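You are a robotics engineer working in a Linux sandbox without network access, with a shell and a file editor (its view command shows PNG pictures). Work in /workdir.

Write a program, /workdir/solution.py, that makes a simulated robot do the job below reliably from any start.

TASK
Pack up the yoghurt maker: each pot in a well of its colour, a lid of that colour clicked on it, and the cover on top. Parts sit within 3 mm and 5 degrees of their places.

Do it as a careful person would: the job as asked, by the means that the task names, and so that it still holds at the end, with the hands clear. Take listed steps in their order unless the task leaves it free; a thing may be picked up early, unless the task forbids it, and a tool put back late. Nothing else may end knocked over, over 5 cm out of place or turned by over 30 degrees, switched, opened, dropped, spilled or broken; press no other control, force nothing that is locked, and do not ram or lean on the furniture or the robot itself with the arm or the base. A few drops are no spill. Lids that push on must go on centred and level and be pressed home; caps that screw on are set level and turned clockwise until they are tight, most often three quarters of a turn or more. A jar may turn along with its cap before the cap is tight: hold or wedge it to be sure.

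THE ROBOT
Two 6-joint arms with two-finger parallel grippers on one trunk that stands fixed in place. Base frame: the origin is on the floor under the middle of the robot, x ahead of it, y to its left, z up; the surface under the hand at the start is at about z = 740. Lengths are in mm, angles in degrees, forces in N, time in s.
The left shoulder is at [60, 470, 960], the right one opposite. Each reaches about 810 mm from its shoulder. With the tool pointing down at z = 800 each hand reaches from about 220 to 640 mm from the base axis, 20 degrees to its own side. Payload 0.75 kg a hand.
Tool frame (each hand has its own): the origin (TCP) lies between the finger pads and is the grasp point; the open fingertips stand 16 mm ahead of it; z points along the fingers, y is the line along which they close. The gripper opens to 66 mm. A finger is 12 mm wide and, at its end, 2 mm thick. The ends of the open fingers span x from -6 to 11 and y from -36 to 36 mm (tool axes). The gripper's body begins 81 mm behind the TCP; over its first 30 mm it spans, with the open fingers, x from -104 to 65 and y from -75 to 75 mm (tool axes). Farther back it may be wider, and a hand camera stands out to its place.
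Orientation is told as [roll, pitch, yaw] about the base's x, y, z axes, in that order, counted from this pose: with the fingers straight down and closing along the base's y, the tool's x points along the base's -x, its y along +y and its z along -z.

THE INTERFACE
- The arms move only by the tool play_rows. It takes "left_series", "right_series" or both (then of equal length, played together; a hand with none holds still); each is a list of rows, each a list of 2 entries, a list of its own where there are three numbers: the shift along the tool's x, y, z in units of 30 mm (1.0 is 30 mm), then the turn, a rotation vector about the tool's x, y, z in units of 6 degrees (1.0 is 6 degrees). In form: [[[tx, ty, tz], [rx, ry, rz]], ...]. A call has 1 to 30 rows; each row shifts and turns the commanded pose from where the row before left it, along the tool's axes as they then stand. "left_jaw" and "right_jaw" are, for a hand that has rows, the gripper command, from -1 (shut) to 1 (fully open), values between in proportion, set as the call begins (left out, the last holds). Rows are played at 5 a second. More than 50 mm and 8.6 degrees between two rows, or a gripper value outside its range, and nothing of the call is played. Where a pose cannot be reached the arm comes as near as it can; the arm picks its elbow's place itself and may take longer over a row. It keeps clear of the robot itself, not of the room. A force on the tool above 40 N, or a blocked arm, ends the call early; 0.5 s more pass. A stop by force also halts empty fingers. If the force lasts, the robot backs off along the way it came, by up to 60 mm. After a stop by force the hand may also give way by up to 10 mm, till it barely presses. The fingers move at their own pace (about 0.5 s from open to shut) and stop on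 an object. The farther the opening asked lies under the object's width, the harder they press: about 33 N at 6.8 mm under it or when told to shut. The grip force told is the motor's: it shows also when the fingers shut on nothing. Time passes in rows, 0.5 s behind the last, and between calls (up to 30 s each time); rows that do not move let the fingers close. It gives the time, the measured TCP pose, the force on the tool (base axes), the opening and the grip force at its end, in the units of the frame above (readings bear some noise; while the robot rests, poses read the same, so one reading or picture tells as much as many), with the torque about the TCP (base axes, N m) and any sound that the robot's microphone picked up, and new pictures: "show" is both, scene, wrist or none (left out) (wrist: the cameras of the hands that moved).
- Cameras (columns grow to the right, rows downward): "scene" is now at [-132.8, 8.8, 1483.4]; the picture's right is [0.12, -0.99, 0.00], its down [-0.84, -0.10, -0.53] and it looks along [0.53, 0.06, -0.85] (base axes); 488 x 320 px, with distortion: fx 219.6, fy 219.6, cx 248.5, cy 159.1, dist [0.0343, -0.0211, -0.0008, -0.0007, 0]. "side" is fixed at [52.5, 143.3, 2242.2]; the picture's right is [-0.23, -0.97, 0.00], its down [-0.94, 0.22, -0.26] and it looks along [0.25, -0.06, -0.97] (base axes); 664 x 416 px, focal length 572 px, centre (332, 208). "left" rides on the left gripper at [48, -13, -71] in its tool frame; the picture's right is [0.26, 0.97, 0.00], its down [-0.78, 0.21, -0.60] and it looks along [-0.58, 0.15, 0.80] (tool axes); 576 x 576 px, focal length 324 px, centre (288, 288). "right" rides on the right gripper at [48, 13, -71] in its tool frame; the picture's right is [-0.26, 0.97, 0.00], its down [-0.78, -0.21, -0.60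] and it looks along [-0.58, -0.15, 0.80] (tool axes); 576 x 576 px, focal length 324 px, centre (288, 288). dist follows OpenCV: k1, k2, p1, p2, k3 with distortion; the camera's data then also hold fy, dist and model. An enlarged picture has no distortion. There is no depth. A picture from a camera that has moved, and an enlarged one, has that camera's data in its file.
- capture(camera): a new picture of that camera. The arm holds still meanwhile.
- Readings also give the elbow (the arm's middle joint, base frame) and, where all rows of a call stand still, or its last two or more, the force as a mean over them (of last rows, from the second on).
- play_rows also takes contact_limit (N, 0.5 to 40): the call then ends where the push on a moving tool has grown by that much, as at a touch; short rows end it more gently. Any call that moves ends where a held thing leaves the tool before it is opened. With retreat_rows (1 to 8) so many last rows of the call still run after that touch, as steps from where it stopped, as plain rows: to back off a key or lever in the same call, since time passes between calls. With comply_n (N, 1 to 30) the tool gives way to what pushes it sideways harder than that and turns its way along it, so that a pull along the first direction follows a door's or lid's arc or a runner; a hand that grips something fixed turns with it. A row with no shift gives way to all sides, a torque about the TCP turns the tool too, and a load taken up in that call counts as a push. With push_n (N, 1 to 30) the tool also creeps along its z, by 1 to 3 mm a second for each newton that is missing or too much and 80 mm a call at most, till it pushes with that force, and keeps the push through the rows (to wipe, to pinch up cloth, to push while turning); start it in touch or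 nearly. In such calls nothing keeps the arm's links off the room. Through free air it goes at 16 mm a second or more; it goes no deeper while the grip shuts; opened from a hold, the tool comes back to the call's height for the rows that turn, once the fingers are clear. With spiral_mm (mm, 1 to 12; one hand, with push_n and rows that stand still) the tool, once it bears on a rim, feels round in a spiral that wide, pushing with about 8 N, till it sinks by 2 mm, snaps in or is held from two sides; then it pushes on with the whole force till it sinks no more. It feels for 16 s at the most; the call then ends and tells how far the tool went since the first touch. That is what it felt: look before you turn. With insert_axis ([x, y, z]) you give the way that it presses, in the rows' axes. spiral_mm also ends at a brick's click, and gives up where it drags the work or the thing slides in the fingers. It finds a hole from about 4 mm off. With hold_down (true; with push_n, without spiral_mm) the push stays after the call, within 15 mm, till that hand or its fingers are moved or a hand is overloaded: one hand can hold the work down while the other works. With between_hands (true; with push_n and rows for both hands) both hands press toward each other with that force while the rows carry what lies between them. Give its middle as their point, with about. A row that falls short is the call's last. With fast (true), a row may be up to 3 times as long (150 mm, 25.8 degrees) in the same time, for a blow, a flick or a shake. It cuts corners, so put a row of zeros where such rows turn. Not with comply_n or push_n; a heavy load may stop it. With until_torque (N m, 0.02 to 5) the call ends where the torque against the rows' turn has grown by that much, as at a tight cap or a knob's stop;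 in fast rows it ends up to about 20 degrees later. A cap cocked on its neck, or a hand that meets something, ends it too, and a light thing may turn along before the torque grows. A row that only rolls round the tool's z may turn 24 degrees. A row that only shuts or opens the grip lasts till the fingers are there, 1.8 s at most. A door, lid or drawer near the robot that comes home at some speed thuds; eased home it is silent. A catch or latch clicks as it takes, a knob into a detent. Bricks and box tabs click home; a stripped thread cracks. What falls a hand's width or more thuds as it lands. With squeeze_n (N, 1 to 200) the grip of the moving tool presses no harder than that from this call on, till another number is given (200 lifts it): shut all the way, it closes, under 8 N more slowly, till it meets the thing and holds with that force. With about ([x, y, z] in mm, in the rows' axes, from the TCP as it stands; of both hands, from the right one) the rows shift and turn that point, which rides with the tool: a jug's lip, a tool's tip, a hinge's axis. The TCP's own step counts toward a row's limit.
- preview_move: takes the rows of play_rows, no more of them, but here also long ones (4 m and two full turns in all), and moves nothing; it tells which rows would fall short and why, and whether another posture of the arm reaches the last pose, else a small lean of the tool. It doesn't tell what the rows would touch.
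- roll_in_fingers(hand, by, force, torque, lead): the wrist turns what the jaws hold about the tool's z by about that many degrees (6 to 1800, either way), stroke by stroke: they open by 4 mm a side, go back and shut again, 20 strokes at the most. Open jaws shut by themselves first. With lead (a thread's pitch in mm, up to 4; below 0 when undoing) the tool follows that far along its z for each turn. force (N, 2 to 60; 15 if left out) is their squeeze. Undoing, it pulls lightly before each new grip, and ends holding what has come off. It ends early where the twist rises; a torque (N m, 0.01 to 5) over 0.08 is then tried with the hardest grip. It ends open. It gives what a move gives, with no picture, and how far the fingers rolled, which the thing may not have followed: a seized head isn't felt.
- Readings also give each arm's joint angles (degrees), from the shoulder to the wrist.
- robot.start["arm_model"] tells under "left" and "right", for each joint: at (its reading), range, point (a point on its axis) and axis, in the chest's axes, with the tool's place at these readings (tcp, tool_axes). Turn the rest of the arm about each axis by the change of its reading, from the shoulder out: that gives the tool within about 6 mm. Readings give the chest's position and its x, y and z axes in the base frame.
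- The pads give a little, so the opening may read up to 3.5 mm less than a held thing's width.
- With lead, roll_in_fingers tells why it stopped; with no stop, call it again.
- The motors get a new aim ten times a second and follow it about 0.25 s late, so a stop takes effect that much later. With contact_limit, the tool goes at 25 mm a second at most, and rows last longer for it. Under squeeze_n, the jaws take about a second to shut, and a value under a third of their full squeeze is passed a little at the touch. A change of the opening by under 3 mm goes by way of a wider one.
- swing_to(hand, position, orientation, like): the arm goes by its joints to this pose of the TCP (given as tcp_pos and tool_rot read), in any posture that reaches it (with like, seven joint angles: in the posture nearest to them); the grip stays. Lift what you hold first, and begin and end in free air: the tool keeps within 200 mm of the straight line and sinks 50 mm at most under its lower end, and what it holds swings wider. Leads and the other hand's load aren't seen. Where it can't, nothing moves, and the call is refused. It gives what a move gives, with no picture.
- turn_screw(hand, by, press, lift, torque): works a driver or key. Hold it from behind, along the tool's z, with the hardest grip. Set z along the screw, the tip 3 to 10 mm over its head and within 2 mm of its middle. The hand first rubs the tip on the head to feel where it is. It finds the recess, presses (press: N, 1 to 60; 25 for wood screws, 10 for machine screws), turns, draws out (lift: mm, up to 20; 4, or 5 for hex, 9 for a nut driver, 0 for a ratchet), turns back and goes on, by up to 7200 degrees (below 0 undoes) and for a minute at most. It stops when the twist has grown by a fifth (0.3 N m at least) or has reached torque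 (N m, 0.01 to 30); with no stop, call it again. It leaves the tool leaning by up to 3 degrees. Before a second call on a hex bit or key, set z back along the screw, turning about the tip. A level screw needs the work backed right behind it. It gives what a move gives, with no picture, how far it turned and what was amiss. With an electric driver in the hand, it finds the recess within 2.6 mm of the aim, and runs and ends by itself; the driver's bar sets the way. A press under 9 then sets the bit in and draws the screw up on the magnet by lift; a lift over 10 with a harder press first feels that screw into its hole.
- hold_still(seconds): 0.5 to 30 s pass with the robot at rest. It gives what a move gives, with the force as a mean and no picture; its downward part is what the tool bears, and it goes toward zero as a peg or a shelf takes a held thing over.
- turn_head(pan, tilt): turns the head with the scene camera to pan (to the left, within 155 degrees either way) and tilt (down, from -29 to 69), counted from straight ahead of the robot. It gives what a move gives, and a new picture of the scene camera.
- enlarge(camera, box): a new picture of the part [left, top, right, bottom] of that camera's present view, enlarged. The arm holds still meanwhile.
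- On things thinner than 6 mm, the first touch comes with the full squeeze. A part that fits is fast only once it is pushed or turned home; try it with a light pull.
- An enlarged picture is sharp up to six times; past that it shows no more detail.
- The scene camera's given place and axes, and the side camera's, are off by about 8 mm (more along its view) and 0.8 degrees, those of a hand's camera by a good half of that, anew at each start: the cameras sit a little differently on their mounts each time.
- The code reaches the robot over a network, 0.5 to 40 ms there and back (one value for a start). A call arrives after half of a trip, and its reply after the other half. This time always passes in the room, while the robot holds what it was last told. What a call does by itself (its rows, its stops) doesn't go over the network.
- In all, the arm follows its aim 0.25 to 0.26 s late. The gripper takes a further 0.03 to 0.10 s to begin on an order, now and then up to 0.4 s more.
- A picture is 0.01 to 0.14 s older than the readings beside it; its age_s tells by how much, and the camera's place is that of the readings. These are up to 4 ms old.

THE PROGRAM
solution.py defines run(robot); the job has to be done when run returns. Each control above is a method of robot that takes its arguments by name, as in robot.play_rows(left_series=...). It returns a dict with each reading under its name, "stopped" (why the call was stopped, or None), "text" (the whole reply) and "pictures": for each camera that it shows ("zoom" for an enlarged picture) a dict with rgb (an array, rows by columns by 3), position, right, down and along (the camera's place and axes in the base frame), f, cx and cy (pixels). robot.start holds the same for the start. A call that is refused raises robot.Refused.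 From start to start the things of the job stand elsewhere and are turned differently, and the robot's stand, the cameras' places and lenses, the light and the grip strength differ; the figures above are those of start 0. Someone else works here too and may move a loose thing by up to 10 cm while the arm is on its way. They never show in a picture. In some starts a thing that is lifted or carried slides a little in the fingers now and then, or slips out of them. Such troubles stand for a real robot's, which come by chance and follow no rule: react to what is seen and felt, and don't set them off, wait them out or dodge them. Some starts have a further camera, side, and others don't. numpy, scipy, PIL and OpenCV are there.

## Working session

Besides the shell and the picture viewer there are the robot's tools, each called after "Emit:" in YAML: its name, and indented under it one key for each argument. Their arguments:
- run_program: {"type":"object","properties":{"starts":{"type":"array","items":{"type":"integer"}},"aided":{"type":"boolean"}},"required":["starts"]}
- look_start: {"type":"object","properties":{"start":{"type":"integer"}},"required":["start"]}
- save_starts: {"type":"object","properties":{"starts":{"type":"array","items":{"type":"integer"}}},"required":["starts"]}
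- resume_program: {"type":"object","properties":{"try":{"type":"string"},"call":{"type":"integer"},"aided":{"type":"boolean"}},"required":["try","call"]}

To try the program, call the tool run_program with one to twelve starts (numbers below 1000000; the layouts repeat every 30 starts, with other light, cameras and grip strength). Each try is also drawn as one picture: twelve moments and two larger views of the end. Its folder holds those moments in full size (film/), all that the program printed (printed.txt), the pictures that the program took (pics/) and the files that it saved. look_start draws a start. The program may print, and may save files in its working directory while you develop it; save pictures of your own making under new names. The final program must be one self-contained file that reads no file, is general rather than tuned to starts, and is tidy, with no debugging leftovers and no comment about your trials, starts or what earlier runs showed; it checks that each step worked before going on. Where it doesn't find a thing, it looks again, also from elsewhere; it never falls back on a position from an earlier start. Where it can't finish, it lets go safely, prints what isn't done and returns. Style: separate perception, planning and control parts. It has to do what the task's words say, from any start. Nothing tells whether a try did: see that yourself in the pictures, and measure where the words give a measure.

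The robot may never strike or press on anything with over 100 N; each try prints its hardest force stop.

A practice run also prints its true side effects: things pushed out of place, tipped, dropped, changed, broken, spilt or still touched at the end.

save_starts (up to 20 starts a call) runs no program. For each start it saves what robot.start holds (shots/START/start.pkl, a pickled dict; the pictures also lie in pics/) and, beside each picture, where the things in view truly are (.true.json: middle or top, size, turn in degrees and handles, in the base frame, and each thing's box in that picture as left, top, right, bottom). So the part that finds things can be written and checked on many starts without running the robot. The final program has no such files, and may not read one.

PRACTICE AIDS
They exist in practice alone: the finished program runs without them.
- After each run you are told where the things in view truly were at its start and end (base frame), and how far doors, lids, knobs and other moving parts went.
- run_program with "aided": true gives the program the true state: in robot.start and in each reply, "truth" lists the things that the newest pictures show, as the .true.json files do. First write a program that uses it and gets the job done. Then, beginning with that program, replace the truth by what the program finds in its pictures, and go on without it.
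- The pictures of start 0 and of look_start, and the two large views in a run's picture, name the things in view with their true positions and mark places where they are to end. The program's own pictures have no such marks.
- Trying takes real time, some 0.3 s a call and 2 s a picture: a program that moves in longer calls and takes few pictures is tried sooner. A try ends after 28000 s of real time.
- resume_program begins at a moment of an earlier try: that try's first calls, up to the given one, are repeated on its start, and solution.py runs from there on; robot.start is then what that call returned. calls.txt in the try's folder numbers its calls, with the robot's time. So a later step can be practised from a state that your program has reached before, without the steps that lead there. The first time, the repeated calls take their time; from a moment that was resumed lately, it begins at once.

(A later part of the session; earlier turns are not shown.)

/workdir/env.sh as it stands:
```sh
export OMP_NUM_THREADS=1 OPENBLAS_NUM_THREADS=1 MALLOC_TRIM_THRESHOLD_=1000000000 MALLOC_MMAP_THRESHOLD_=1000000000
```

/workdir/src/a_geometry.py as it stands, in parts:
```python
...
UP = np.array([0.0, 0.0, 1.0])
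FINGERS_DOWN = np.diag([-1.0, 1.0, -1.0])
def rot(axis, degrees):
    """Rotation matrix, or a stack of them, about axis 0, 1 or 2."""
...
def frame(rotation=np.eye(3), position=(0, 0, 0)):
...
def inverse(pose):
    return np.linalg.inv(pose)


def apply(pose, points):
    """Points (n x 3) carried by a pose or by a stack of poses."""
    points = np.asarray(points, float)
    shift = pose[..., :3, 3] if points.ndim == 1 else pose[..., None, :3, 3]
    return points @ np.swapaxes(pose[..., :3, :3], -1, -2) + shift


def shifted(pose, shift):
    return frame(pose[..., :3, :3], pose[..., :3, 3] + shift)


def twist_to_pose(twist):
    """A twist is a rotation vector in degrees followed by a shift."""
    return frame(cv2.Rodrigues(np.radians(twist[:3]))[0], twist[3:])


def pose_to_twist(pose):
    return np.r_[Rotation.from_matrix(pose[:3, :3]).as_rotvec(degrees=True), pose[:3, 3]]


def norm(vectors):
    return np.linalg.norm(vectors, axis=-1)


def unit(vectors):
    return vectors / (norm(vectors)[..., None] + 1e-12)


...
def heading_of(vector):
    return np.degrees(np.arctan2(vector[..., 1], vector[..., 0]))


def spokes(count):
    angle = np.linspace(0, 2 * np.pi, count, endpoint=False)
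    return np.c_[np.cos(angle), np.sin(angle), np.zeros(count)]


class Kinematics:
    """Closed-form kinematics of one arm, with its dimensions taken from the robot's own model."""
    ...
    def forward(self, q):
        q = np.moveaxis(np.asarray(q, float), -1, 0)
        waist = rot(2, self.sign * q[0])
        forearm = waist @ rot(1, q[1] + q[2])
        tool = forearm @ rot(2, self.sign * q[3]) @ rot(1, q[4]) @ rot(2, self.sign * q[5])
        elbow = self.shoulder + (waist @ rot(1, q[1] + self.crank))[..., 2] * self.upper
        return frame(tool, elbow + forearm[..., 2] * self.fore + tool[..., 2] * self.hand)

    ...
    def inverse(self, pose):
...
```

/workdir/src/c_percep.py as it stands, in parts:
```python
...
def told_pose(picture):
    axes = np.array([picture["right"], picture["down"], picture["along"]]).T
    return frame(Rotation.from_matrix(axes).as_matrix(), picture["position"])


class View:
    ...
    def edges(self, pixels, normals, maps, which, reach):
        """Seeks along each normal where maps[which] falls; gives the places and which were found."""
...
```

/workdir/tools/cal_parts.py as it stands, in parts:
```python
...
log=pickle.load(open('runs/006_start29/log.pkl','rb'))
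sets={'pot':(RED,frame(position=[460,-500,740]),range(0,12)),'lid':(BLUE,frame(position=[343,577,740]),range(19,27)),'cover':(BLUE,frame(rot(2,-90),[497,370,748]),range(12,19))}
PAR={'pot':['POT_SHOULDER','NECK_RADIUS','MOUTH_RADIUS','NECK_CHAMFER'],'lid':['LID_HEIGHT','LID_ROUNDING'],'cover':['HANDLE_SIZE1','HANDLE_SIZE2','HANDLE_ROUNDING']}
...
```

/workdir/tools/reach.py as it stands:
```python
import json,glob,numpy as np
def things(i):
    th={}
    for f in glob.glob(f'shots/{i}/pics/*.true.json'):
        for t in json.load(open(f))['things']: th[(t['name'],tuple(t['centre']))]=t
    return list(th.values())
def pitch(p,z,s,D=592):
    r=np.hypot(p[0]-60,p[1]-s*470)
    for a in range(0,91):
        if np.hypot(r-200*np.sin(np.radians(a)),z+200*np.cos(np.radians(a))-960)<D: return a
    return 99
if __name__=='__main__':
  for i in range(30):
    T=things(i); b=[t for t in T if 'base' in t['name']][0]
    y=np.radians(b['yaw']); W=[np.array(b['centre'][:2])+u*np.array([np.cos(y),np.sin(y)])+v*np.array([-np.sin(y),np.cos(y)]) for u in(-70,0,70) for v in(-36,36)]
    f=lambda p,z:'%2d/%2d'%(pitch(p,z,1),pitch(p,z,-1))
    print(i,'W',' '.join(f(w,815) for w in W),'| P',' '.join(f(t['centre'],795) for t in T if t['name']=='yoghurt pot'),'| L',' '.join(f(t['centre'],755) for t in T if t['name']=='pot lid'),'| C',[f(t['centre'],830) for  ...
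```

```bash
cd /workdir; . ./env.sh; cat > src/b_shapes.py <<'E'
# ======================================================================================
# Shapes. Each part's frame stands in the middle of its underside, z up.
# ======================================================================================

COLOURS = ("red", "yellow", "blue")
RED, YELLOW, BLUE, WHITE, DARK = range(5)
TABLE_Z = 740.0

POT_RADIUS, POT_HEIGHT, POT_SHOULDER = 27.0, 69.0, 60.0
NECK_RADIUS, MOUTH_RADIUS, NECK_CHAMFER = 24.2, 20.5, 1.2
LID_RADIUS, LID_HEIGHT, LID_ROUNDING = 28.5, 14.5, 0.8
LID_SEAT_Z = 60.0
BASE_SIZE = np.array([244.0, 186.0, 54.0])
DECK_Z, RING_Z, WELL_FLOOR_Z = 44.0, 45.6, 18.3
RING_RADIUS, WELL_RADIUS = 33.0, 28.45
WELLS = np.array([[70.0, 39, 0], [0, 39, 0], [-70, 39, 0], [70, -39, 0], [0, -39, 0], [-70, -39, 0]])
WELL_COLOURS = (YELLOW, RED, BLUE, BLUE, YELLOW, RED)
COVER_SIZE = np.array([234.0, 176.0, 65.3])
HANDLE_SIZE, HANDLE_ROUNDING = np.array([48.0, 13.2, 18.7]), 2.6
BOARD_SIZE = np.array([290.0, 290.0, 8.0])
OPEN_GAP, FINGERTIP_Z = 66.0, 16.08


class Cylinder(namedtuple("Cylinder", "radius bottom top")):
    def distance(self, points):
        return distance_outside(np.stack([norm(points[..., :2]) - self.radius,
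                                          np.maximum(self.bottom - points[..., 2], points[..., 2] - self.top)], -1))

    def hides(self, points, eye, margin):
        ray = points - eye
        rise = np.where(abs(ray[:, 2]) < 1e-6, 1e-6, ray[:, 2])
        enter, leave = np.sort([(self.bottom - margin - eye[2]) / rise, (self.top + margin - eye[2]) / rise], axis=0)
        enter, leave = np.maximum(enter, 0), np.minimum(leave, 1)
        nearest = np.clip(-(ray[:, :2] @ eye[:2]) / ((ray[:, :2] ** 2).sum(1) + 1e-9), enter, leave)
        return (enter < leave) & (norm(eye[:2] + ray[:, :2] * nearest[:, None]) < self.radius + margin)

    def corners(self):
        return np.vstack([spokes(16) * self.radius + z * UP for z in (self.bottom, self.top)])


class Box(namedtuple("Box", "low high")):
    @classmethod
    def standing(cls, size, z=0.0):
        return cls(size * [-0.5, -0.5, 0] + z * UP, size * [0.5, 0.5, 1] + z * UP)

    def distance(self, points):
        return distance_outside(np.maximum(self.low - points, points - self.high))

    def hides(self, points, eye, margin):
        ray = points - eye
        ray = np.where(abs(ray) < 1e-6, 1e-6, ray)
        enter, leave = np.sort([(self.low - margin - eye) / ray, (self.high + margin - eye) / ray], axis=0)
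        return np.maximum(enter.max(1), 0) < np.minimum(leave.min(1), 1)

    def corners(self):
        return grid(*zip(self.low, self.high))


def distance_outside(excess):
    return norm(np.maximum(excess, 0)) + np.minimum(excess.max(-1), 0)


def finger_section(gap, back):
    """Lowest and highest corner of a finger's cross-section, this far back from its tip."""
    taper = min(back, 60)
    return (np.array([-1.3 - 0.343 * taper, gap / 2, FINGERTIP_Z - back]),
            np.array([7.9 + 0.171 * taper, gap / 2 + 2.8 + 0.522 * taper, FINGERTIP_Z - back]))


def hand_points(gap):
    """Points on the fingers, the gripper's body and its camera, in the tool frame."""
    sections = (finger_section(gap, back) for back in (0, 6, 12, 19, 27, 38, 55, 75))
    finger = np.vstack([grid(np.linspace(low[0], high[0], 3), [low[1], high[1]], [low[2]]) for low, high in sections])
    body = [grid(np.linspace(-30, 30, 3), np.linspace(-75, 75, 6), [-81]),
            grid([-104, -70, 65], [-32, 0, 32], [-81, -115]), grid([40, 62], [-25, 0, 25], [-66]),
            grid([-45, 45], [-40, 0, 40], [-150, -200])]
    return np.vstack([finger, finger * [1, -1, 1], *body])


def finger_boxes(gap):
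    boxes = []
    for front, back in ((0, 12), (12, 27), (27, 50), (50, 95)):
        low, high = finger_section(gap, back)
        high[2] = FINGERTIP_Z - front
        boxes += [Box(low, high), Box(np.array([low[0], -high[1], low[2]]), np.array([high[0], -low[1], high[2]]))]
    return boxes


# Points on edges between one of a part's colours and something else: where each lies, the way the
# edge runs, the way that leads out of the colour, the colour, and how far the edge is trusted.
Marks = namedtuple("Marks", "point along out colour trust")


def join(many):
    return Marks(*(np.concatenate(field) for field in zip(*many)))


def choose(marks, which):
    return Marks(*(field[which] for field in marks))


def reverse(marks):
    return marks._replace(out=-marks.out)


def line_marks(points, along, out, colour):
    ones = np.ones((len(points), 1))
    return Marks(points, ones * along, ones * out, np.full(len(points), colour), ones[:, 0])


def circle_marks(radius, z, colour, count=72):
    radial = spokes(count)
    return line_marks(radial * radius + z * UP, np.cross(UP, radial), radial, colour)


def outline_marks(profile, eye, colour):
    """Outline of a convex turned solid; the profile lists (radius, z) from the bottom up."""
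    profile = np.array(profile, float)
    step = np.diff(profile, axis=0)
    normals = np.vstack([[0, -1], unit(step[:, ::-1] * [1, -1]), [0, 1]])
    found = []
    for k, (radius, z) in enumerate(profile):
        ring = circle_marks(radius, z, colour)
        below, above = (ring.out * n[0] + n[1] * UP for n in normals[k:k + 2])
        sight = eye - ring.point
        on_outline = ((below * sight).sum(1) > 0) != ((above * sight).sum(1) > 0)
        found.append(choose(ring._replace(out=below + above), on_outline))
        if k < len(step) and step[k, 0] == 0 and norm(eye[:2]) > radius:
            heights = np.arange(z + 1, z + step[k, 1], 2.5)[:, None]
            for side in (-1, 1):
                out = rot(2, heading_of(eye) + side * np.degrees(np.arccos(radius / norm(eye[:2]))))[:, 0]
                found.append(line_marks(out * radius + heights * UP, UP, out, colour))
    return join(found)


def radius_at(z, eye, points):
    """How far from the axis the lines of sight through these points cross the height z."""
    drop = points[:, 2:] - eye[2]
    return norm((eye + (points - eye) * (z - eye[2]) / np.where(abs(drop) < 1e-6, 1e-6, drop))[:, :2])


def hole_marks(radius, bottom, top, eye, colour):
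    """Outline of what shows through a round hole."""
    rims = [(circle_marks(radius, z, colour), other) for z, other in ((top, bottom), (bottom, top))]
    return join([choose(rim, radius_at(other, eye, rim.point) < radius - 0.3) for rim, other in rims])


def pot_marks(eye, colour):
    """The glossy wall mirrors its surroundings near its outline, so the rim's edges count for more."""
    body = outline_marks([(POT_RADIUS - 1.5, 0), (POT_RADIUS, 1.5), (POT_RADIUS, POT_SHOULDER)], eye, colour)
    body = body._replace(trust=np.where(body.point[:, 2] < POT_SHOULDER, 0.02, 1.0))
    neck = outline_marks([(NECK_RADIUS, POT_SHOULDER), (NECK_RADIUS, POT_HEIGHT - NECK_CHAMFER),
                          (NECK_RADIUS - NECK_CHAMFER, POT_HEIGHT)], eye, colour)
    behind_neck = Cylinder(NECK_RADIUS, POT_SHOULDER + 1, POT_HEIGHT - 1).hides(body.point, eye, 1)
    on_shoulder = radius_at(POT_SHOULDER, eye, neck.point) < POT_RADIUS - 1
    return join([choose(body, ~behind_neck), reverse(choose(neck, on_shoulder)),
                 reverse(circle_marks(MOUTH_RADIUS, POT_HEIGHT, WHITE, 96))])


def lid_marks(eye, colour):
    arc = np.radians([0, 30, 60, 90])
    corner = np.c_[LID_RADIUS - LID_ROUNDING * (1 - np.cos(arc)), LID_HEIGHT - LID_ROUNDING * (1 - np.sin(arc))]
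    return outline_marks([(LID_RADIUS, 0), *corner], eye, colour)


def base_marks(eye, _):
    found = []
    for well, colour in zip(WELLS, WELL_COLOURS):
        ring = join([outline_marks([(RING_RADIUS, DECK_Z), (RING_RADIUS, RING_Z)], eye - well, colour),
                     reverse(hole_marks(WELL_RADIUS, WELL_FLOOR_Z, RING_Z, eye - well, colour))])
        found.append(ring._replace(point=ring.point + well))
    return join(found)


def cover_marks(eye, colour):
    """Outline of the cover's handle, a box with rounded edges."""
    middle = (COVER_SIZE[2] + HANDLE_SIZE[2] / 2) * UP
    half, axes, found = HANDLE_SIZE / 2 - HANDLE_ROUNDING, np.eye(3), []
    for k in range(3):
        run = np.linspace(-half[k], half[k], int(half[k]) + 6)[:, None] * axes[k]
        for a, b in ((s * axes[k - 1], t * axes[k - 2]) for s in (-1, 1) for t in (-1, 1)):
            core = middle + (a + b) * half
            sight = (eye - core) * (1 - axes[k])
            if (sight @ a > 0) != (sight @ b > 0):
                out = unit(np.cross(axes[k], sight))
                out = out * np.sign(out @ (a + b))
                found.append(line_marks(core + run + out * HANDLE_ROUNDING, axes[k], out, colour))
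    return join(found)


def finger_marks(_, colour):
    """The outline of the open fingers as the hand's camera sees it, in the tool frame."""
    half, back, found = OPEN_GAP / 2, np.linspace(2, 32, 30)[:, None], []
    for mirror in ([1, 1, 1], [1, -1, 1]):
        for start, along, run, out in (([7.91, half + 2.8], [0.171, 0.522, -1], back, [0, 1, 1]),
                                       ([-1.26, half - 0.22], [-0.343, 0.09, -1], back, [-1, -1, 0]),
                                       ([0.5, half], [1, 0, 0], back[::2] / 6, [0, -1, 1])):
            points = np.r_[start, FINGERTIP_Z] + run * along
            found.append(line_marks(points * mirror, np.multiply(along, mirror), np.multiply(out, mirror), colour))
    return join(found)


Shape = namedtuple("Shape", "marks height solids")
SHAPES = {
    "pot": Shape(pot_marks, POT_HEIGHT,
                 [Cylinder(POT_RADIUS, 0, POT_SHOULDER), Cylinder(NECK_RADIUS, POT_SHOULDER, POT_HEIGHT)]),
    "lid": Shape(lid_marks, LID_HEIGHT, [Cylinder(LID_RADIUS, 0, LID_HEIGHT)]),
    "base": Shape(base_marks, RING_Z, [Box.standing(BASE_SIZE)]),
    "cover": Shape(cover_marks, COVER_SIZE[2] + HANDLE_SIZE[2],
                   [Box.standing(COVER_SIZE), Box.standing(HANDLE_SIZE, COVER_SIZE[2])]),
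    "fingers": Shape(finger_marks, 0, []),
}


E
python - <<'E'
s=open('src/a_geometry.py').read()
s=s.replace('''def spokes(count):''','''def grid(*axes):
    return np.stack(np.meshgrid(*axes, indexing="ij"), axis=-1).reshape(-1, len(axes)).astype(float)


def spokes(count):''')
open('src/a_geometry.py','w').write(s)
E
cat > src/e_control.py <<'E'
# ======================================================================================
# Control
# ======================================================================================

# How far a joint's command must lead it, rising and falling, before friction lets it follow.
LEAD_RISING = np.array([0.33, 0.35, 0.65, 0.3, 0.2, 0.45])
LEAD_FALLING = np.array([-0.33, -1.1, -0.45, -0.3, -0.2, -0.45])
LEAST_STEP = np.array([0.03, 0.03, 0.03, 0.06, 0.06, 0.15])
STIFFNESS = np.array([43.0, 265, 227, 78, 37, 10.4])  # N m per radian
ROW_SHIFT, ROW_TURN, MOST_ROWS = 30.0, 6.0, 30


class Setback(Exception):
    """A step did not work; the job takes stock and tries again."""


class Arm:
    """One arm: its calibration, its latest readings, and moves that make up for its soft joints."""

    def __init__(self, robot, side):
        self.robot, self.side = robot, side
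        self.kinematics = Kinematics(robot.start, side)
        self._read(robot.start)
        self.command = self.reading.copy()
        self.offsets = np.zeros(6)
        self.mount = inverse(self.tool) @ told_pose(robot.start["pictures"][side])
        self.load = self.grip = None

    def _read(self, reply):
        self.reply = reply
        self.reading = np.delete(reply[self.side + "_joint angles"], 2)
        self.gap = reply[self.side + "_finger_gap"]

    @property
    def joints(self):
        return self.reading + self.offsets

    @property
    def tool(self):
        return self.kinematics.forward(self.joints)

    def picture(self, box=None):
        if box is None:
            self._read(self.robot.capture(camera=self.side))
        else:
            self._read(self.robot.enlarge(camera=self.side, box=[int(edge) for edge in box]))
        return self.reply["pictures"][self.side if box is None else "zoom"]

    def play(self, commands, **options):
        """Sends joint commands as rows of tool motion."""
        for first in range(0, len(commands), MOST_ROWS):
            batch = commands[first:first + MOST_ROWS]
            poses = self.kinematics.forward([self.command, *batch])
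            steps = [pose_to_twist(step) for step in inverse(poses[:-1]) @ poses[1:]]
            rows = [[(step[3:] / ROW_SHIFT).tolist(), (step[:3] / ROW_TURN).tolist()] for step in steps]
            self._read(self.robot.play_rows(**{self.side + "_series": rows}, **options))
            self.command = np.array(batch[-1])
            if self.reply["stopped"]:
                self.command = self.reading.copy()
                raise Setback(f"the {self.side} arm was stopped: {self.reply['stopped']}")

    def follow(self, path, rest=1, free=True):
        """Leads the joints along a path. In free air the command is then known from where they rest."""
        at, command, commands, lead = self.reading, self.command, [], np.full(6, np.nan)
        for goal in np.asarray(path) - self.offsets:
            moves = abs(goal - at) > LEAST_STEP
            lead = np.where(moves, np.where(goal > at, LEAD_RISING, LEAD_FALLING), lead)
            at, command = np.where(moves, goal, at), np.where(moves, goal + lead, command)
            commands.append(command)
        self.play(commands + [command] * rest)
        if free:
            slack = np.clip(self.command - self.reading, LEAD_FALLING, LEAD_RISING)
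            self.command = self.reading + np.where(np.isnan(lead), slack, lead)

    def set_jaw(self, gap):
        self.play([self.command] * 4, **{self.side + "_jaw": float(np.clip(2 * gap / OPEN_GAP - 1, -1, 1))})


def paced(kinematics, path, speed):
    """Samples a joint path row by row, easing in and out; speed is in mm per row."""
    poses = kinematics.forward(path)
    turns = Rotation.from_matrix(np.swapaxes(poses[:-1, :3, :3], 1, 2) @ poses[1:, :3, :3]).magnitude()
    effort = np.max([norm(np.diff(poses[:, :3, 3], axis=0)) / speed, np.degrees(turns) / 6.5,
                     abs(np.diff(path, axis=0)).max(1) / 9], axis=0)
    done = np.r_[0, np.cumsum(effort + 1e-6)]
    count = int(np.ceil(done[-1] + 1.2)) if done[-1] > 0.5 else 1
    pace = np.minimum(1, 0.4 * (1 + np.minimum(np.arange(count), np.arange(count)[::-1])))
    stations = np.cumsum(pace) / pace.sum() * done[-1]
    return np.stack([np.interp(stations, done, joint) for joint in np.transpose(path)], axis=-1)


E
cat > tools/probe_survey.py <<'E'
import pickle
def run(robot):
    arms=[Arm(robot,s) for s in('left','right')]
    for a in arms:
        k=a.kinematics; goal=k.inverse(frame(rot(1,-35)@FINGERS_DOWN,k.shoulder+[265,0,250]))
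        a.follow(paced(k,np.linspace(a.joints,goal,20),38)); print(np.round(goal,1),np.round(a.joints-goal,2))
    r=robot.turn_head(pan=0,tilt=50); p=r['pictures']['scene']; pics=[p]
    P=apply(inverse(told_pose(p)),grid([210,820],[-700,1000],[740,830])); px=P[:,:2]/P[:,2:]*p['f']+[p['cx'],p['cy']]
    lo=np.maximum(px.min(0),0); hi=np.minimum(px.max(0),[488,320]); print(lo,hi,p['f'])
    for y in np.linspace(lo[1],hi[1]-110,2):
        for x in np.linspace(lo[0],hi[0]-168,3):
            pics.append(robot.enlarge(camera='scene',box=[int(x),int(y),int(x)+168,int(y)+110])['pictures']['zoom'])
    pickle.dump(pics,open('survey.pkl','wb'))
E
cat src/a_geometry.py src/b_shapes.py src/c_percep.py src/e_control.py tools/probe_survey.py > solution.py; python -c "import solution"
```

```text
(no output)
```

Emit:
run_program:
  starts: [1,10]

```text
start 1: the program ran to its end; ended at 9 s after 9 calls; force stops 0; side effects: none; picture: runs/007_start1/film.png
truly, at the start (base frame, mm): yoghurt maker base middle [469.0, 330.0, 767.0], turned -90.0 degrees; yoghurt pot middle [538.0, -20.0, 782.0], turned 39.0 degrees; yoghurt pot middle [330.0, 280.0, 774.0], turned 82.0 degrees; yoghurt pot middle [449.0, 132.0, 782.0], turned -90.0 degrees; yoghurt pot middle [633.0, 189.0, 774.0], turned 161.0 degrees; yoghurt pot middle [606.0, 101.0, 780.0], turned 146.0 degrees; yoghurt pot middle [600.0, -122.0, 778.0], turned 40.0 degrees; clear cover middle [497.0, 620.0, 790.0], turned -90.0 degrees; pot lid middle [434.0, 881.0, 748.0], turned 114.0 degrees; pot lid middle [626.0, 322.0, 748.0], turned 14.0 degrees; pot lid middle [316.0, 619.0, 756.0], turned -63.0 degrees; pot lid middle [415.0, 41.0, 756.0], turned 177.0 degrees; pot lid middle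 [348.0, -167.0, 748.0], turned 159.0 degrees; pot lid middle [323.0, 533.0, 756.0], turned -90.0 degrees; parts board middle [449.0, 40.0, 744.0], turned -90.0 degrees; yoghurt maker leaflet middle [786.0, 323.0, 873.0], turned -92.0 degrees
truly, at the end (base frame, mm): yoghurt maker base middle [469.0, 330.0, 767.0], turned -90.0 degrees; yoghurt pot middle [538.0, -20.0, 782.0], turned 39.0 degrees; yoghurt pot middle [330.0, 280.0, 774.0], turned 82.0 degrees; yoghurt pot middle [449.0, 132.0, 782.0], turned -90.0 degrees; yoghurt pot middle [633.0, 189.0, 774.0], turned 161.0 degrees; yoghurt pot middle [606.0, 101.0, 780.0], turned 146.0 degrees; yoghurt pot middle [600.0, -122.0, 778.0], turned 40.0 degrees; clear cover middle [497.0, 620.0, 790.0], turned -90.0 degrees; pot lid middle [434.0, 881.0, 748.0], turned 114.0 degrees; pot lid middle [626.0, 322.0, 748.0], turned 14.0 degrees; pot lid middle [316.0, 619.0, 756.0], turned -63.0 degrees; pot lid middle [415.0, 41.0, 756.0], turned 177.0 degrees; pot lid middle [348.0, -167.0, 748.0], turned 159.0 degrees; pot lid middle [323.0, 533.0, 756.0], turned -90.0 degrees
[ -0.  -34.1  98.1  -0.   81.1  -0. ] [-1.1  -1.76  1.04  0.9  -0.48 -0.9 ]
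[  0.  -34.1  98.1   0.   81.1   0. ] [-3.1  -1.26  1.25  2.8  -0.29 -2.4 ]
[ 0.        98.6139594] [470.46801703 226.20961661] 229.4

start 10: the program ran to its end; ended at 8 s after 9 calls; force stops 0; side effects: none; picture: runs/007_start10/film.png
truly, at the start (base frame, mm): yoghurt maker base middle [471.0, 386.0, 767.0], turned -89.0 degrees; yoghurt pot middle [688.0, 70.0, 774.0], turned 161.0 degrees; yoghurt pot middle [455.0, -23.0, 782.0], turned 128.0 degrees; yoghurt pot middle [611.0, 170.0, 779.0], turned -5.0 degrees; yoghurt pot middle [361.0, -6.0, 782.0], turned 103.0 degrees; yoghurt pot middle [610.0, 75.0, 780.0], turned 105.0 degrees; yoghurt pot middle [456.0, 66.0, 782.0], turned -104.0 degrees; clear cover middle [558.0, 714.0, 790.0], turned -173.0 degrees; pot lid middle [344.0, 670.0, 756.0], turned -90.0 degrees; pot lid middle [321.0, 288.0, 748.0], turned -21.0 degrees; pot lid middle [344.0, 762.0, 756.0], turned -90.0 degrees; pot lid middle [374.0, 181.0, 756.0], turned 166.0 degrees; pot lid middle [357.0, -160.0, 748.0], turned 103.0 degrees; pot lid middle [391.0, 898.0, 748.0], turned -10.0 degrees; parts board middle [449.0, 90.0, 744.0], turned -90.0 degrees; parts board middle [449.0, 670.0, 744.0], turned -90.0 degrees
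truly, at the end (base frame, mm): yoghurt maker base middle [471.0, 386.0, 767.0], turned -89.0 degrees; yoghurt pot middle [688.0, 70.0, 774.0], turned 161.0 degrees; yoghurt pot middle [455.0, -23.0, 782.0], turned 128.0 degrees; yoghurt pot middle [611.0, 170.0, 779.0], turned -5.0 degrees; yoghurt pot middle [361.0, -6.0, 782.0], turned 103.0 degrees; yoghurt pot middle [610.0, 75.0, 780.0], turned 105.0 degrees; yoghurt pot middle [456.0, 66.0, 782.0], turned -104.0 degrees; clear cover middle [558.0, 714.0, 790.0], turned -173.0 degrees; pot lid middle [344.0, 670.0, 756.0], turned -90.0 degrees; pot lid middle [321.0, 288.0, 748.0], turned -21.0 degrees; pot lid middle [344.0, 762.0, 756.0], turned -90.0 degrees; pot lid middle [374.0, 181.0, 756.0], turned 166.0 degrees; pot lid middle [357.0, -160.0, 748.0], turned 103.0 degrees; pot lid middle [391.0, 898.0, 748.0], turned -10.0 degrees
[ -0.  -34.1  98.1  -0.   81.1  -0. ] [-0.4  -1.07  0.45  0.4  -0.38 -0.3 ]
[  0.  -34.1  98.1   0.   81.1   0. ] [-2.9  -1.67  1.45  2.8  -0.28 -2.  ]
[  0.         104.47556961] [446.08034757 218.4478882 ] 204.5
```

```bash
cd /workdir; . ./env.sh; cat > src/c_percep.py <<'E'
# ======================================================================================
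# Perception: pictures, and parts fitted to their edges
# ======================================================================================

HUES = np.array([[0.62, -0.21], [0.48, 0.115], [-0.52, 0.02]])
WORK_AREA = np.array([[210.0, -700], [820, 1000]])
OVERHEAD_MM = 1.25

# A part's fitted pose and the weight matrix of that fit; the share of its edges that was open to
# view, and the share of these that was found.
Sighting = namedtuple("Sighting", "pose weight shown support")


def sample(image, pixels):
    flat = pixels.reshape(-1, pixels.shape[-2], 2).astype(np.float32)
    values = cv2.remap(image, flat, None, cv2.INTER_LINEAR, borderMode=cv2.BORDER_REPLICATE)
    return values.reshape(pixels.shape[:-1] + image.shape[2:])


def chroma(rgb, floor):
    total = rgb.sum(-1) + floor
    return (rgb[..., 0] - rgb[..., 2]) / total, (rgb[..., 1] - (rgb[..., 0] + rgb[..., 2]) / 2) / total


def told_pose(picture):
    axes = np.array([picture["right"], picture["down"], picture["along"]]).T
    return frame(Rotation.from_matrix(axes).as_matrix(), picture["position"])


class Lens:
    """A pinhole camera at a pose."""

    def __init__(self, picture, pose):
        self.pose, self.focal = pose, picture["f"]
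        self.centre = np.array([picture["cx"], picture["cy"]]) - 0.5
        self.size = np.array(picture["rgb"].shape[1::-1])

    @property
    def eye(self):
        return self.pose[:3, 3]

    def project(self, points):
        """Pixels of points given in the camera's frame."""
        return points[..., :2] / np.maximum(points[..., 2:], 1e-3) * self.focal + self.centre

    def pixels(self, points):
        return self.project(apply(inverse(self.pose), points))

    def at_height(self, pixels, z):
        ray = np.insert((pixels - self.centre) / self.focal, 2, 1, axis=-1) @ self.pose[:3, :3].T
        return self.eye + ray * (z - self.eye[2]) / np.minimum(ray[..., 2:], -1e-3)

    def holds(self, pixels, margin=4):
        return ((pixels > margin) & (pixels < self.size - 1 - margin)).all(-1)

    def normals(self, pose, marks):
        """Pixels of the marks of a part at this pose in the camera's frame, and the way out of each edge."""
        pixels = self.project(apply(pose, marks.point))
        along, out = (self.project(apply(pose, marks.point + 0.1 * way)) - pixels for way in (marks.along, marks.out))
        normal = unit(along[:, ::-1] * [1, -1])
        return pixels, normal * np.sign((normal * out).sum(1))[:, None]


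class View(Lens):
    """A white-balanced picture with a map of how strongly each colour shows."""

    def __init__(self, picture, pose):
        super().__init__(picture, pose)
        rgb = picture["rgb"].astype(np.float32)
        self.image = rgb / self._white(rgb)
        smooth = cv2.GaussianBlur(self.image, (0, 0), 0.7)
        warm, green = chroma(smooth, 0.12)
        self.maps = []
        for hue in HUES:
            way = unit(hue).astype(np.float32)
            along, across = warm * way[0] + green * way[1], abs(green * way[0] - warm * way[1])
            strength = np.clip((along / float(norm(hue)) - 0.15) / 0.5, 0, 1)
            self.maps.append(strength * np.clip((0.3 * along + 0.02 - across) / 0.04, 0, 1))
        palest, brightest = smooth.min(2), smooth.max(2)
        self.maps.append(1.5 * palest / (cv2.dilate(palest, np.ones((17, 17))) + 0.1))
        self.maps.append(np.clip((0.45 - brightest) / 0.3, 0, 1))
        self.green = (green > 0.05) & (abs(warm) < 0.15) & (brightest > 0.2)

    @staticmethod
    def _white(rgb):
        pixels = rgb[::3, ::3].reshape(-1, 3)
        warm, green = chroma(pixels, 1)
        grey = pixels[(abs(warm - 0.03) < 0.2) & (abs(green) < 0.035) & (pixels.sum(1) > 90)]
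        if len(grey) < 0.01 * len(pixels):
            return np.float32(np.percentile(pixels, 95) + 1)
        return np.median(grey[grey.sum(1) >= np.median(grey.sum(1))], axis=0)

    def edges(self, pixels, normals, colours, reach):
        """Seeks along each normal where its colour ends; gives the places and which were found."""
        steps = np.arange(-reach - 4, reach + 4.01, 0.5)
        lines = pixels[:, None] + normals[:, None] * steps[:, None]
        level = np.zeros(lines.shape[:2], np.float32)
        for colour in np.unique(colours):
            level[colours == colour] = sample(self.maps[colour], lines[colours == colour])
        fall = (level[:, 4:-12] - level[:, 12:-4] + level[:, 6:-10] - level[:, 10:-6]) / 2
        best = np.argmax(fall * np.exp(-0.5 * (steps[8:-8] / (1.2 * reach)) ** 2), axis=1)
        offset, span = steps[8:-8][best], np.arange(-2.5, 2.51, 0.5)
        for _ in range(2):
            rgb = sample(self.image, pixels[:, None] + normals[:, None] * (offset[:, None] + span)[..., None])
            inside, outside = rgb[:, :2].mean(1, keepdims=True), rgb[:, -2:].mean(1, keepdims=True)
            contrast = inside - outside
            share = np.clip(((rgb - outside) * contrast).sum(2) / ((contrast ** 2).sum(2) + 1e-6), 0, 1)
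            offset = offset + np.clip((share[:, 1:] + share[:, :-1]).sum(1) / 4 - 2.5, -1.5, 1.5)
        found = pixels + normals * offset[:, None]
        return found, (fall[np.arange(len(best)), best] > 0.33) & self.holds(found)


def overhead(pictures, pose):
    """Joins pictures taken from one pose into a view of the work area that looks straight down."""
    eye = pose[:3, 3]
    size = np.ptp(WORK_AREA, axis=0)[::-1] / OVERHEAD_MM + 120
    centre = size / 2 - (eye[:2] - WORK_AREA.mean(0))[::-1] / OVERHEAD_MM
    joined = {"rgb": np.zeros((int(size[1]), int(size[0]), 3), np.float32),
              "f": (eye[2] - TABLE_Z) / OVERHEAD_MM, "cx": centre[0], "cy": centre[1]}
    down = frame([[0, -1, 0], [-1, 0, 0], [0, 0, -1]], eye)
    pixels = grid(range(int(size[1])), range(int(size[0])))[:, ::-1].reshape(int(size[1]), -1, 2)
    ground, total = Lens(joined, down).at_height(pixels, TABLE_Z), 1e-6
    for picture in pictures:
        lens = Lens(picture, pose @ inverse(told_pose(pictures[0])) @ told_pose(picture))
        pixels = np.clip(lens.pixels(ground), -9, 9999)
        share = np.clip(np.minimum(pixels, lens.size - 1 - pixels).min(-1), 0, 20)[..., None]
        joined["rgb"] += share * sample(picture["rgb"].astype(np.float32), pixels)
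        total = total + share
    joined["rgb"] /= total
    return View(joined, down)


def marks_in_view(lens, kind, colour, pose, hidden):
    """The marks that a camera can see of a part at this pose in its frame, and the trust in all of them."""
    marks = SHAPES[kind].marks(inverse(pose)[:3, 3], colour)
    points = apply(pose, marks.point)
    shows = lens.holds(lens.project(points)) & (points[:, 2] > 20)
    if hidden and shows.any():
        shows &= ~hidden(apply(lens.pose, points), lens.eye)
    return choose(marks, shows), marks.trust.sum()


def fit(view, kind, colour, guess, spread, reach, hidden=None):
    """Fits a part's edges to a view, from a guessed pose in the world.

    spread is the guess's uncertainty as a twist about the part's top, reach how far to seek (mm),
    and hidden(points, eye) tells which points of the world other things hide.
    """
    height = SHAPES[kind].height
    start = pose = inverse(view.pose) @ guess
    about_top = np.eye(6)
    about_top[3, 1], about_top[4, 0] = np.radians([height, -height])
    prior = about_top.T @ np.diag(1 / np.asarray(spread, float) ** 2) @ about_top
    scale = view.focal / max(apply(pose, height * UP)[2], 40)
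    reach, last = max(reach * scale, 4), False
    while not last:
        last, reach = reach <= 3, max(round(reach), 3)
        marks, whole = marks_in_view(view, kind, colour, pose, hidden)
        if len(marks.point) < 12:
            return Sighting(guess, None, 0, 0)
        pixels, normals = view.normals(pose, marks)
        edges, found = view.edges(pixels, normals, marks.colour, reach)
        beyond = np.where(found[:, None], edges, pixels) + np.where(marks.colour == WHITE, -2, 4)[:, None] * normals
        clear = sample(view.maps[DARK], beyond) < 0.85
        shown = marks.trust[clear].sum()
        points, trust, edges, normals = (field[found & clear] for field in (marks.point, marks.trust, edges, normals))
        if len(points) < 12:
            return Sighting(guess, None, shown / whole, 0)
        noise = np.hypot(0.3, 0.1 * scale) * np.sqrt(max(1, len(points) / 25))
        for _ in range(5):
            seen = apply(pose, points)
            miss = ((view.project(seen) - edges) * normals).sum(1)
            slope = np.c_[normals, -(normals * seen[:, :2]).sum(1) / seen[:, 2]] * view.focal / seen[:, 2:]
            slope = slope @ pose[:3, :3]
            jacobian = np.c_[np.radians(np.cross(points, slope)), slope]
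            share = trust / (1 + (miss / (reach / 4)) ** 2) ** 2 / (noise * reach / 3) ** 2
            weight = jacobian.T @ (jacobian * share[:, None])
            pull = jacobian.T @ (miss * share) + prior @ pose_to_twist(inverse(start) @ pose)
            pose = pose @ twist_to_pose(-np.linalg.solve(weight + prior, pull))
        reach *= 0.62
    matched = trust[abs(miss) < max(1.0, 0.5 * scale)].sum()
    return Sighting(view.pose @ pose, weight, shown / whole, matched / shown)


def align(view, kind, colour, guess, reach, hidden=None):
    """Slides a guessed pose across the line of sight, by up to reach, to where its edges match best."""
    pose = inverse(view.pose) @ guess
    depth = apply(pose, SHAPES[kind].height * UP)[2]
    marks, _ = marks_in_view(view, kind, colour, pose, hidden)
    if depth < 30 or len(marks.point) < 12:
        return guess
    marks = choose(marks, slice(None, None, 1 + len(marks.point) // 120))
    pixels, normals = view.normals(pose, marks)
    scale = view.focal / depth
    band = max(1.5, 1.3 * scale)
    steps = np.arange(-reach * scale, reach * scale + band / 2, band * 0.7)
    shifts = grid(steps, steps)[:, None]
    score = -0.03 * marks.trust.sum() * (norm(shifts[:, 0]) / (reach * scale)) ** 2
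    for colour in np.unique(marks.colour):
        some = marks.colour == colour
        places = shifts + pixels[some]
        inside, outside = (sample(view.maps[colour], places + way * band * normals[some]) for way in (-1, 1))
        score += ((inside - outside) * view.holds(places, 0)) @ np.maximum(marks.trust[some], 0.5)
    shift = view.pose[:3, :3] @ np.r_[shifts[score.argmax(), 0] / scale, 0]
    return shifted(guess, shift)


def find_base(view, hidden=None):
    """Searches an overhead view for the pattern of coloured rings."""
    step, z = 3.0, TABLE_Z + RING_Z
    xs, ys = (np.arange(low, high, step) for low, high in WORK_AREA.T)
    pixels = view.pixels(grid(xs, ys, [z])).reshape(len(xs), len(ys), 2)
    radius = norm(grid(range(-14, 15), range(-14, 15))).reshape(29, 29) * step
    ring, around = abs(radius - 30) < 3.5, abs(radius - 38.5) < 3
    kernel = (ring / ring.sum() - around / around.sum()).astype(np.float32)
    rings = [np.pad(cv2.filter2D(sample(tint, pixels), -1, kernel), 30) for tint in view.maps[:3]]
    best = (0, 0, 0)
    for yaw in range(0, 360, 3):
        starts = np.round(WELLS @ rot(2, yaw).T / step).astype(int) + 30
        score = sum(rings[colour][i:i + len(xs), j:j + len(ys)] for (i, j, _), colour in zip(starts, WELL_COLOURS))
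        best = max(best, (score.max(), score.argmax(), yaw))
    guess = frame(rot(2, best[2]), [xs[best[1] // len(ys)], ys[best[1] % len(ys)], TABLE_Z])
    return fit(view, "base", None, guess, [0.5, 0.5, 5, 8, 8, 3], 6, hidden)


def find_boards(view):
    """The green boards in an overhead view, each as a pose and a box."""
    mask = cv2.morphologyEx(view.green.astype(np.uint8), cv2.MORPH_OPEN, np.ones((5, 5)))
    mask = cv2.morphologyEx(mask, cv2.MORPH_CLOSE, np.ones((21, 21)))
    boards = []
    for outline in cv2.findContours(mask, cv2.RETR_EXTERNAL, cv2.CHAIN_APPROX_SIMPLE)[0]:
        if cv2.contourArea(outline) * OVERHEAD_MM ** 2 > 0.15 * BOARD_SIZE[:2].prod():
            points = view.at_height(outline[:, 0], TABLE_Z + BOARD_SIZE[2])
            middle, size, yaw = cv2.minAreaRect(points[:, :2].astype(np.float32))
            boards.append((frame(rot(2, yaw), [*middle, TABLE_Z]), Box.standing(np.r_[size, BOARD_SIZE[2]])))
    return boards


E
cat > tools/load.py <<'E'
import pickle,glob,sys,time,json
for f in sorted(glob.glob('src/[a-g]_*.py')): exec(compile(open(f).read(),f,'exec'))
np.set_printoptions(precision=2,suppress=True,linewidth=200)
sys.path.insert(0,'tools')
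from reach import things as truth
def show(view): return np.ascontiguousarray(np.clip(view.image[...,::-1]*200,0,255).astype(np.uint8))
def draw(im,view,kind,colour,pose,c=(0,255,0),k=1):
    M=inverse(view.pose)@pose; m=SHAPES[kind].marks(inverse(M)[:3,3],colour)
    for p in view.project(apply(M,m.point)): cv2.circle(im,tuple(np.clip(np.round(((p+.5)*k-.5)*8),-9e4,9e4).astype(int)),4,c,-1,cv2.LINE_AA,3)
E
cat > tools/t1.py <<'E'
exec(open('tools/load.py').read())
ims=[]
for i in(1,10):
    pics=pickle.load(open(f'runs/007_start{i}/survey.pkl','rb'))[1:]; t=time.time()
    v=overhead(pics,told_pose(pics[0])); t1=time.time(); s=find_base(v); print(t1-t,time.time()-t1,s.pose[:3,3],heading_of(s.pose[:3,0]),s[2:]); im=show(v); draw(im,v,'base',None,s.pose)
    for P,b in find_boards(v):
        print(P[:3,3],b.high*2); cv2.polylines(im,[v.pixels(apply(P,b.corners()[[1,3,7,5]])).astype(np.int32)],True,(255,0,255))
    ims.append(im)
cv2.imwrite('views/ov.png',np.vstack(ims))
E
python tools/t1.py
```

```text
15.387087345123291 0.2665531635284424 [458.03 327.95 734.71] -89.75260147739469 (np.float64(0.9946308724832215), np.float64(0.9460188933873145))
[424.67 605.24 740.  ] [288.41 274.64  16.  ]
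[435.49  36.16 740.  ] [294.16 282.45  16.  ]
6.203126907348633 0.19695639610290527 [461.32 384.78 747.49] -88.88152329397707 (np.float64(0.9959404600811907), np.float64(0.9524456521739131))
[437.73 671.55 740.  ] [285.69 295.58  16.  ]
[442.06  85.95 740.  ] [281.98 296.82  16.  ]
```

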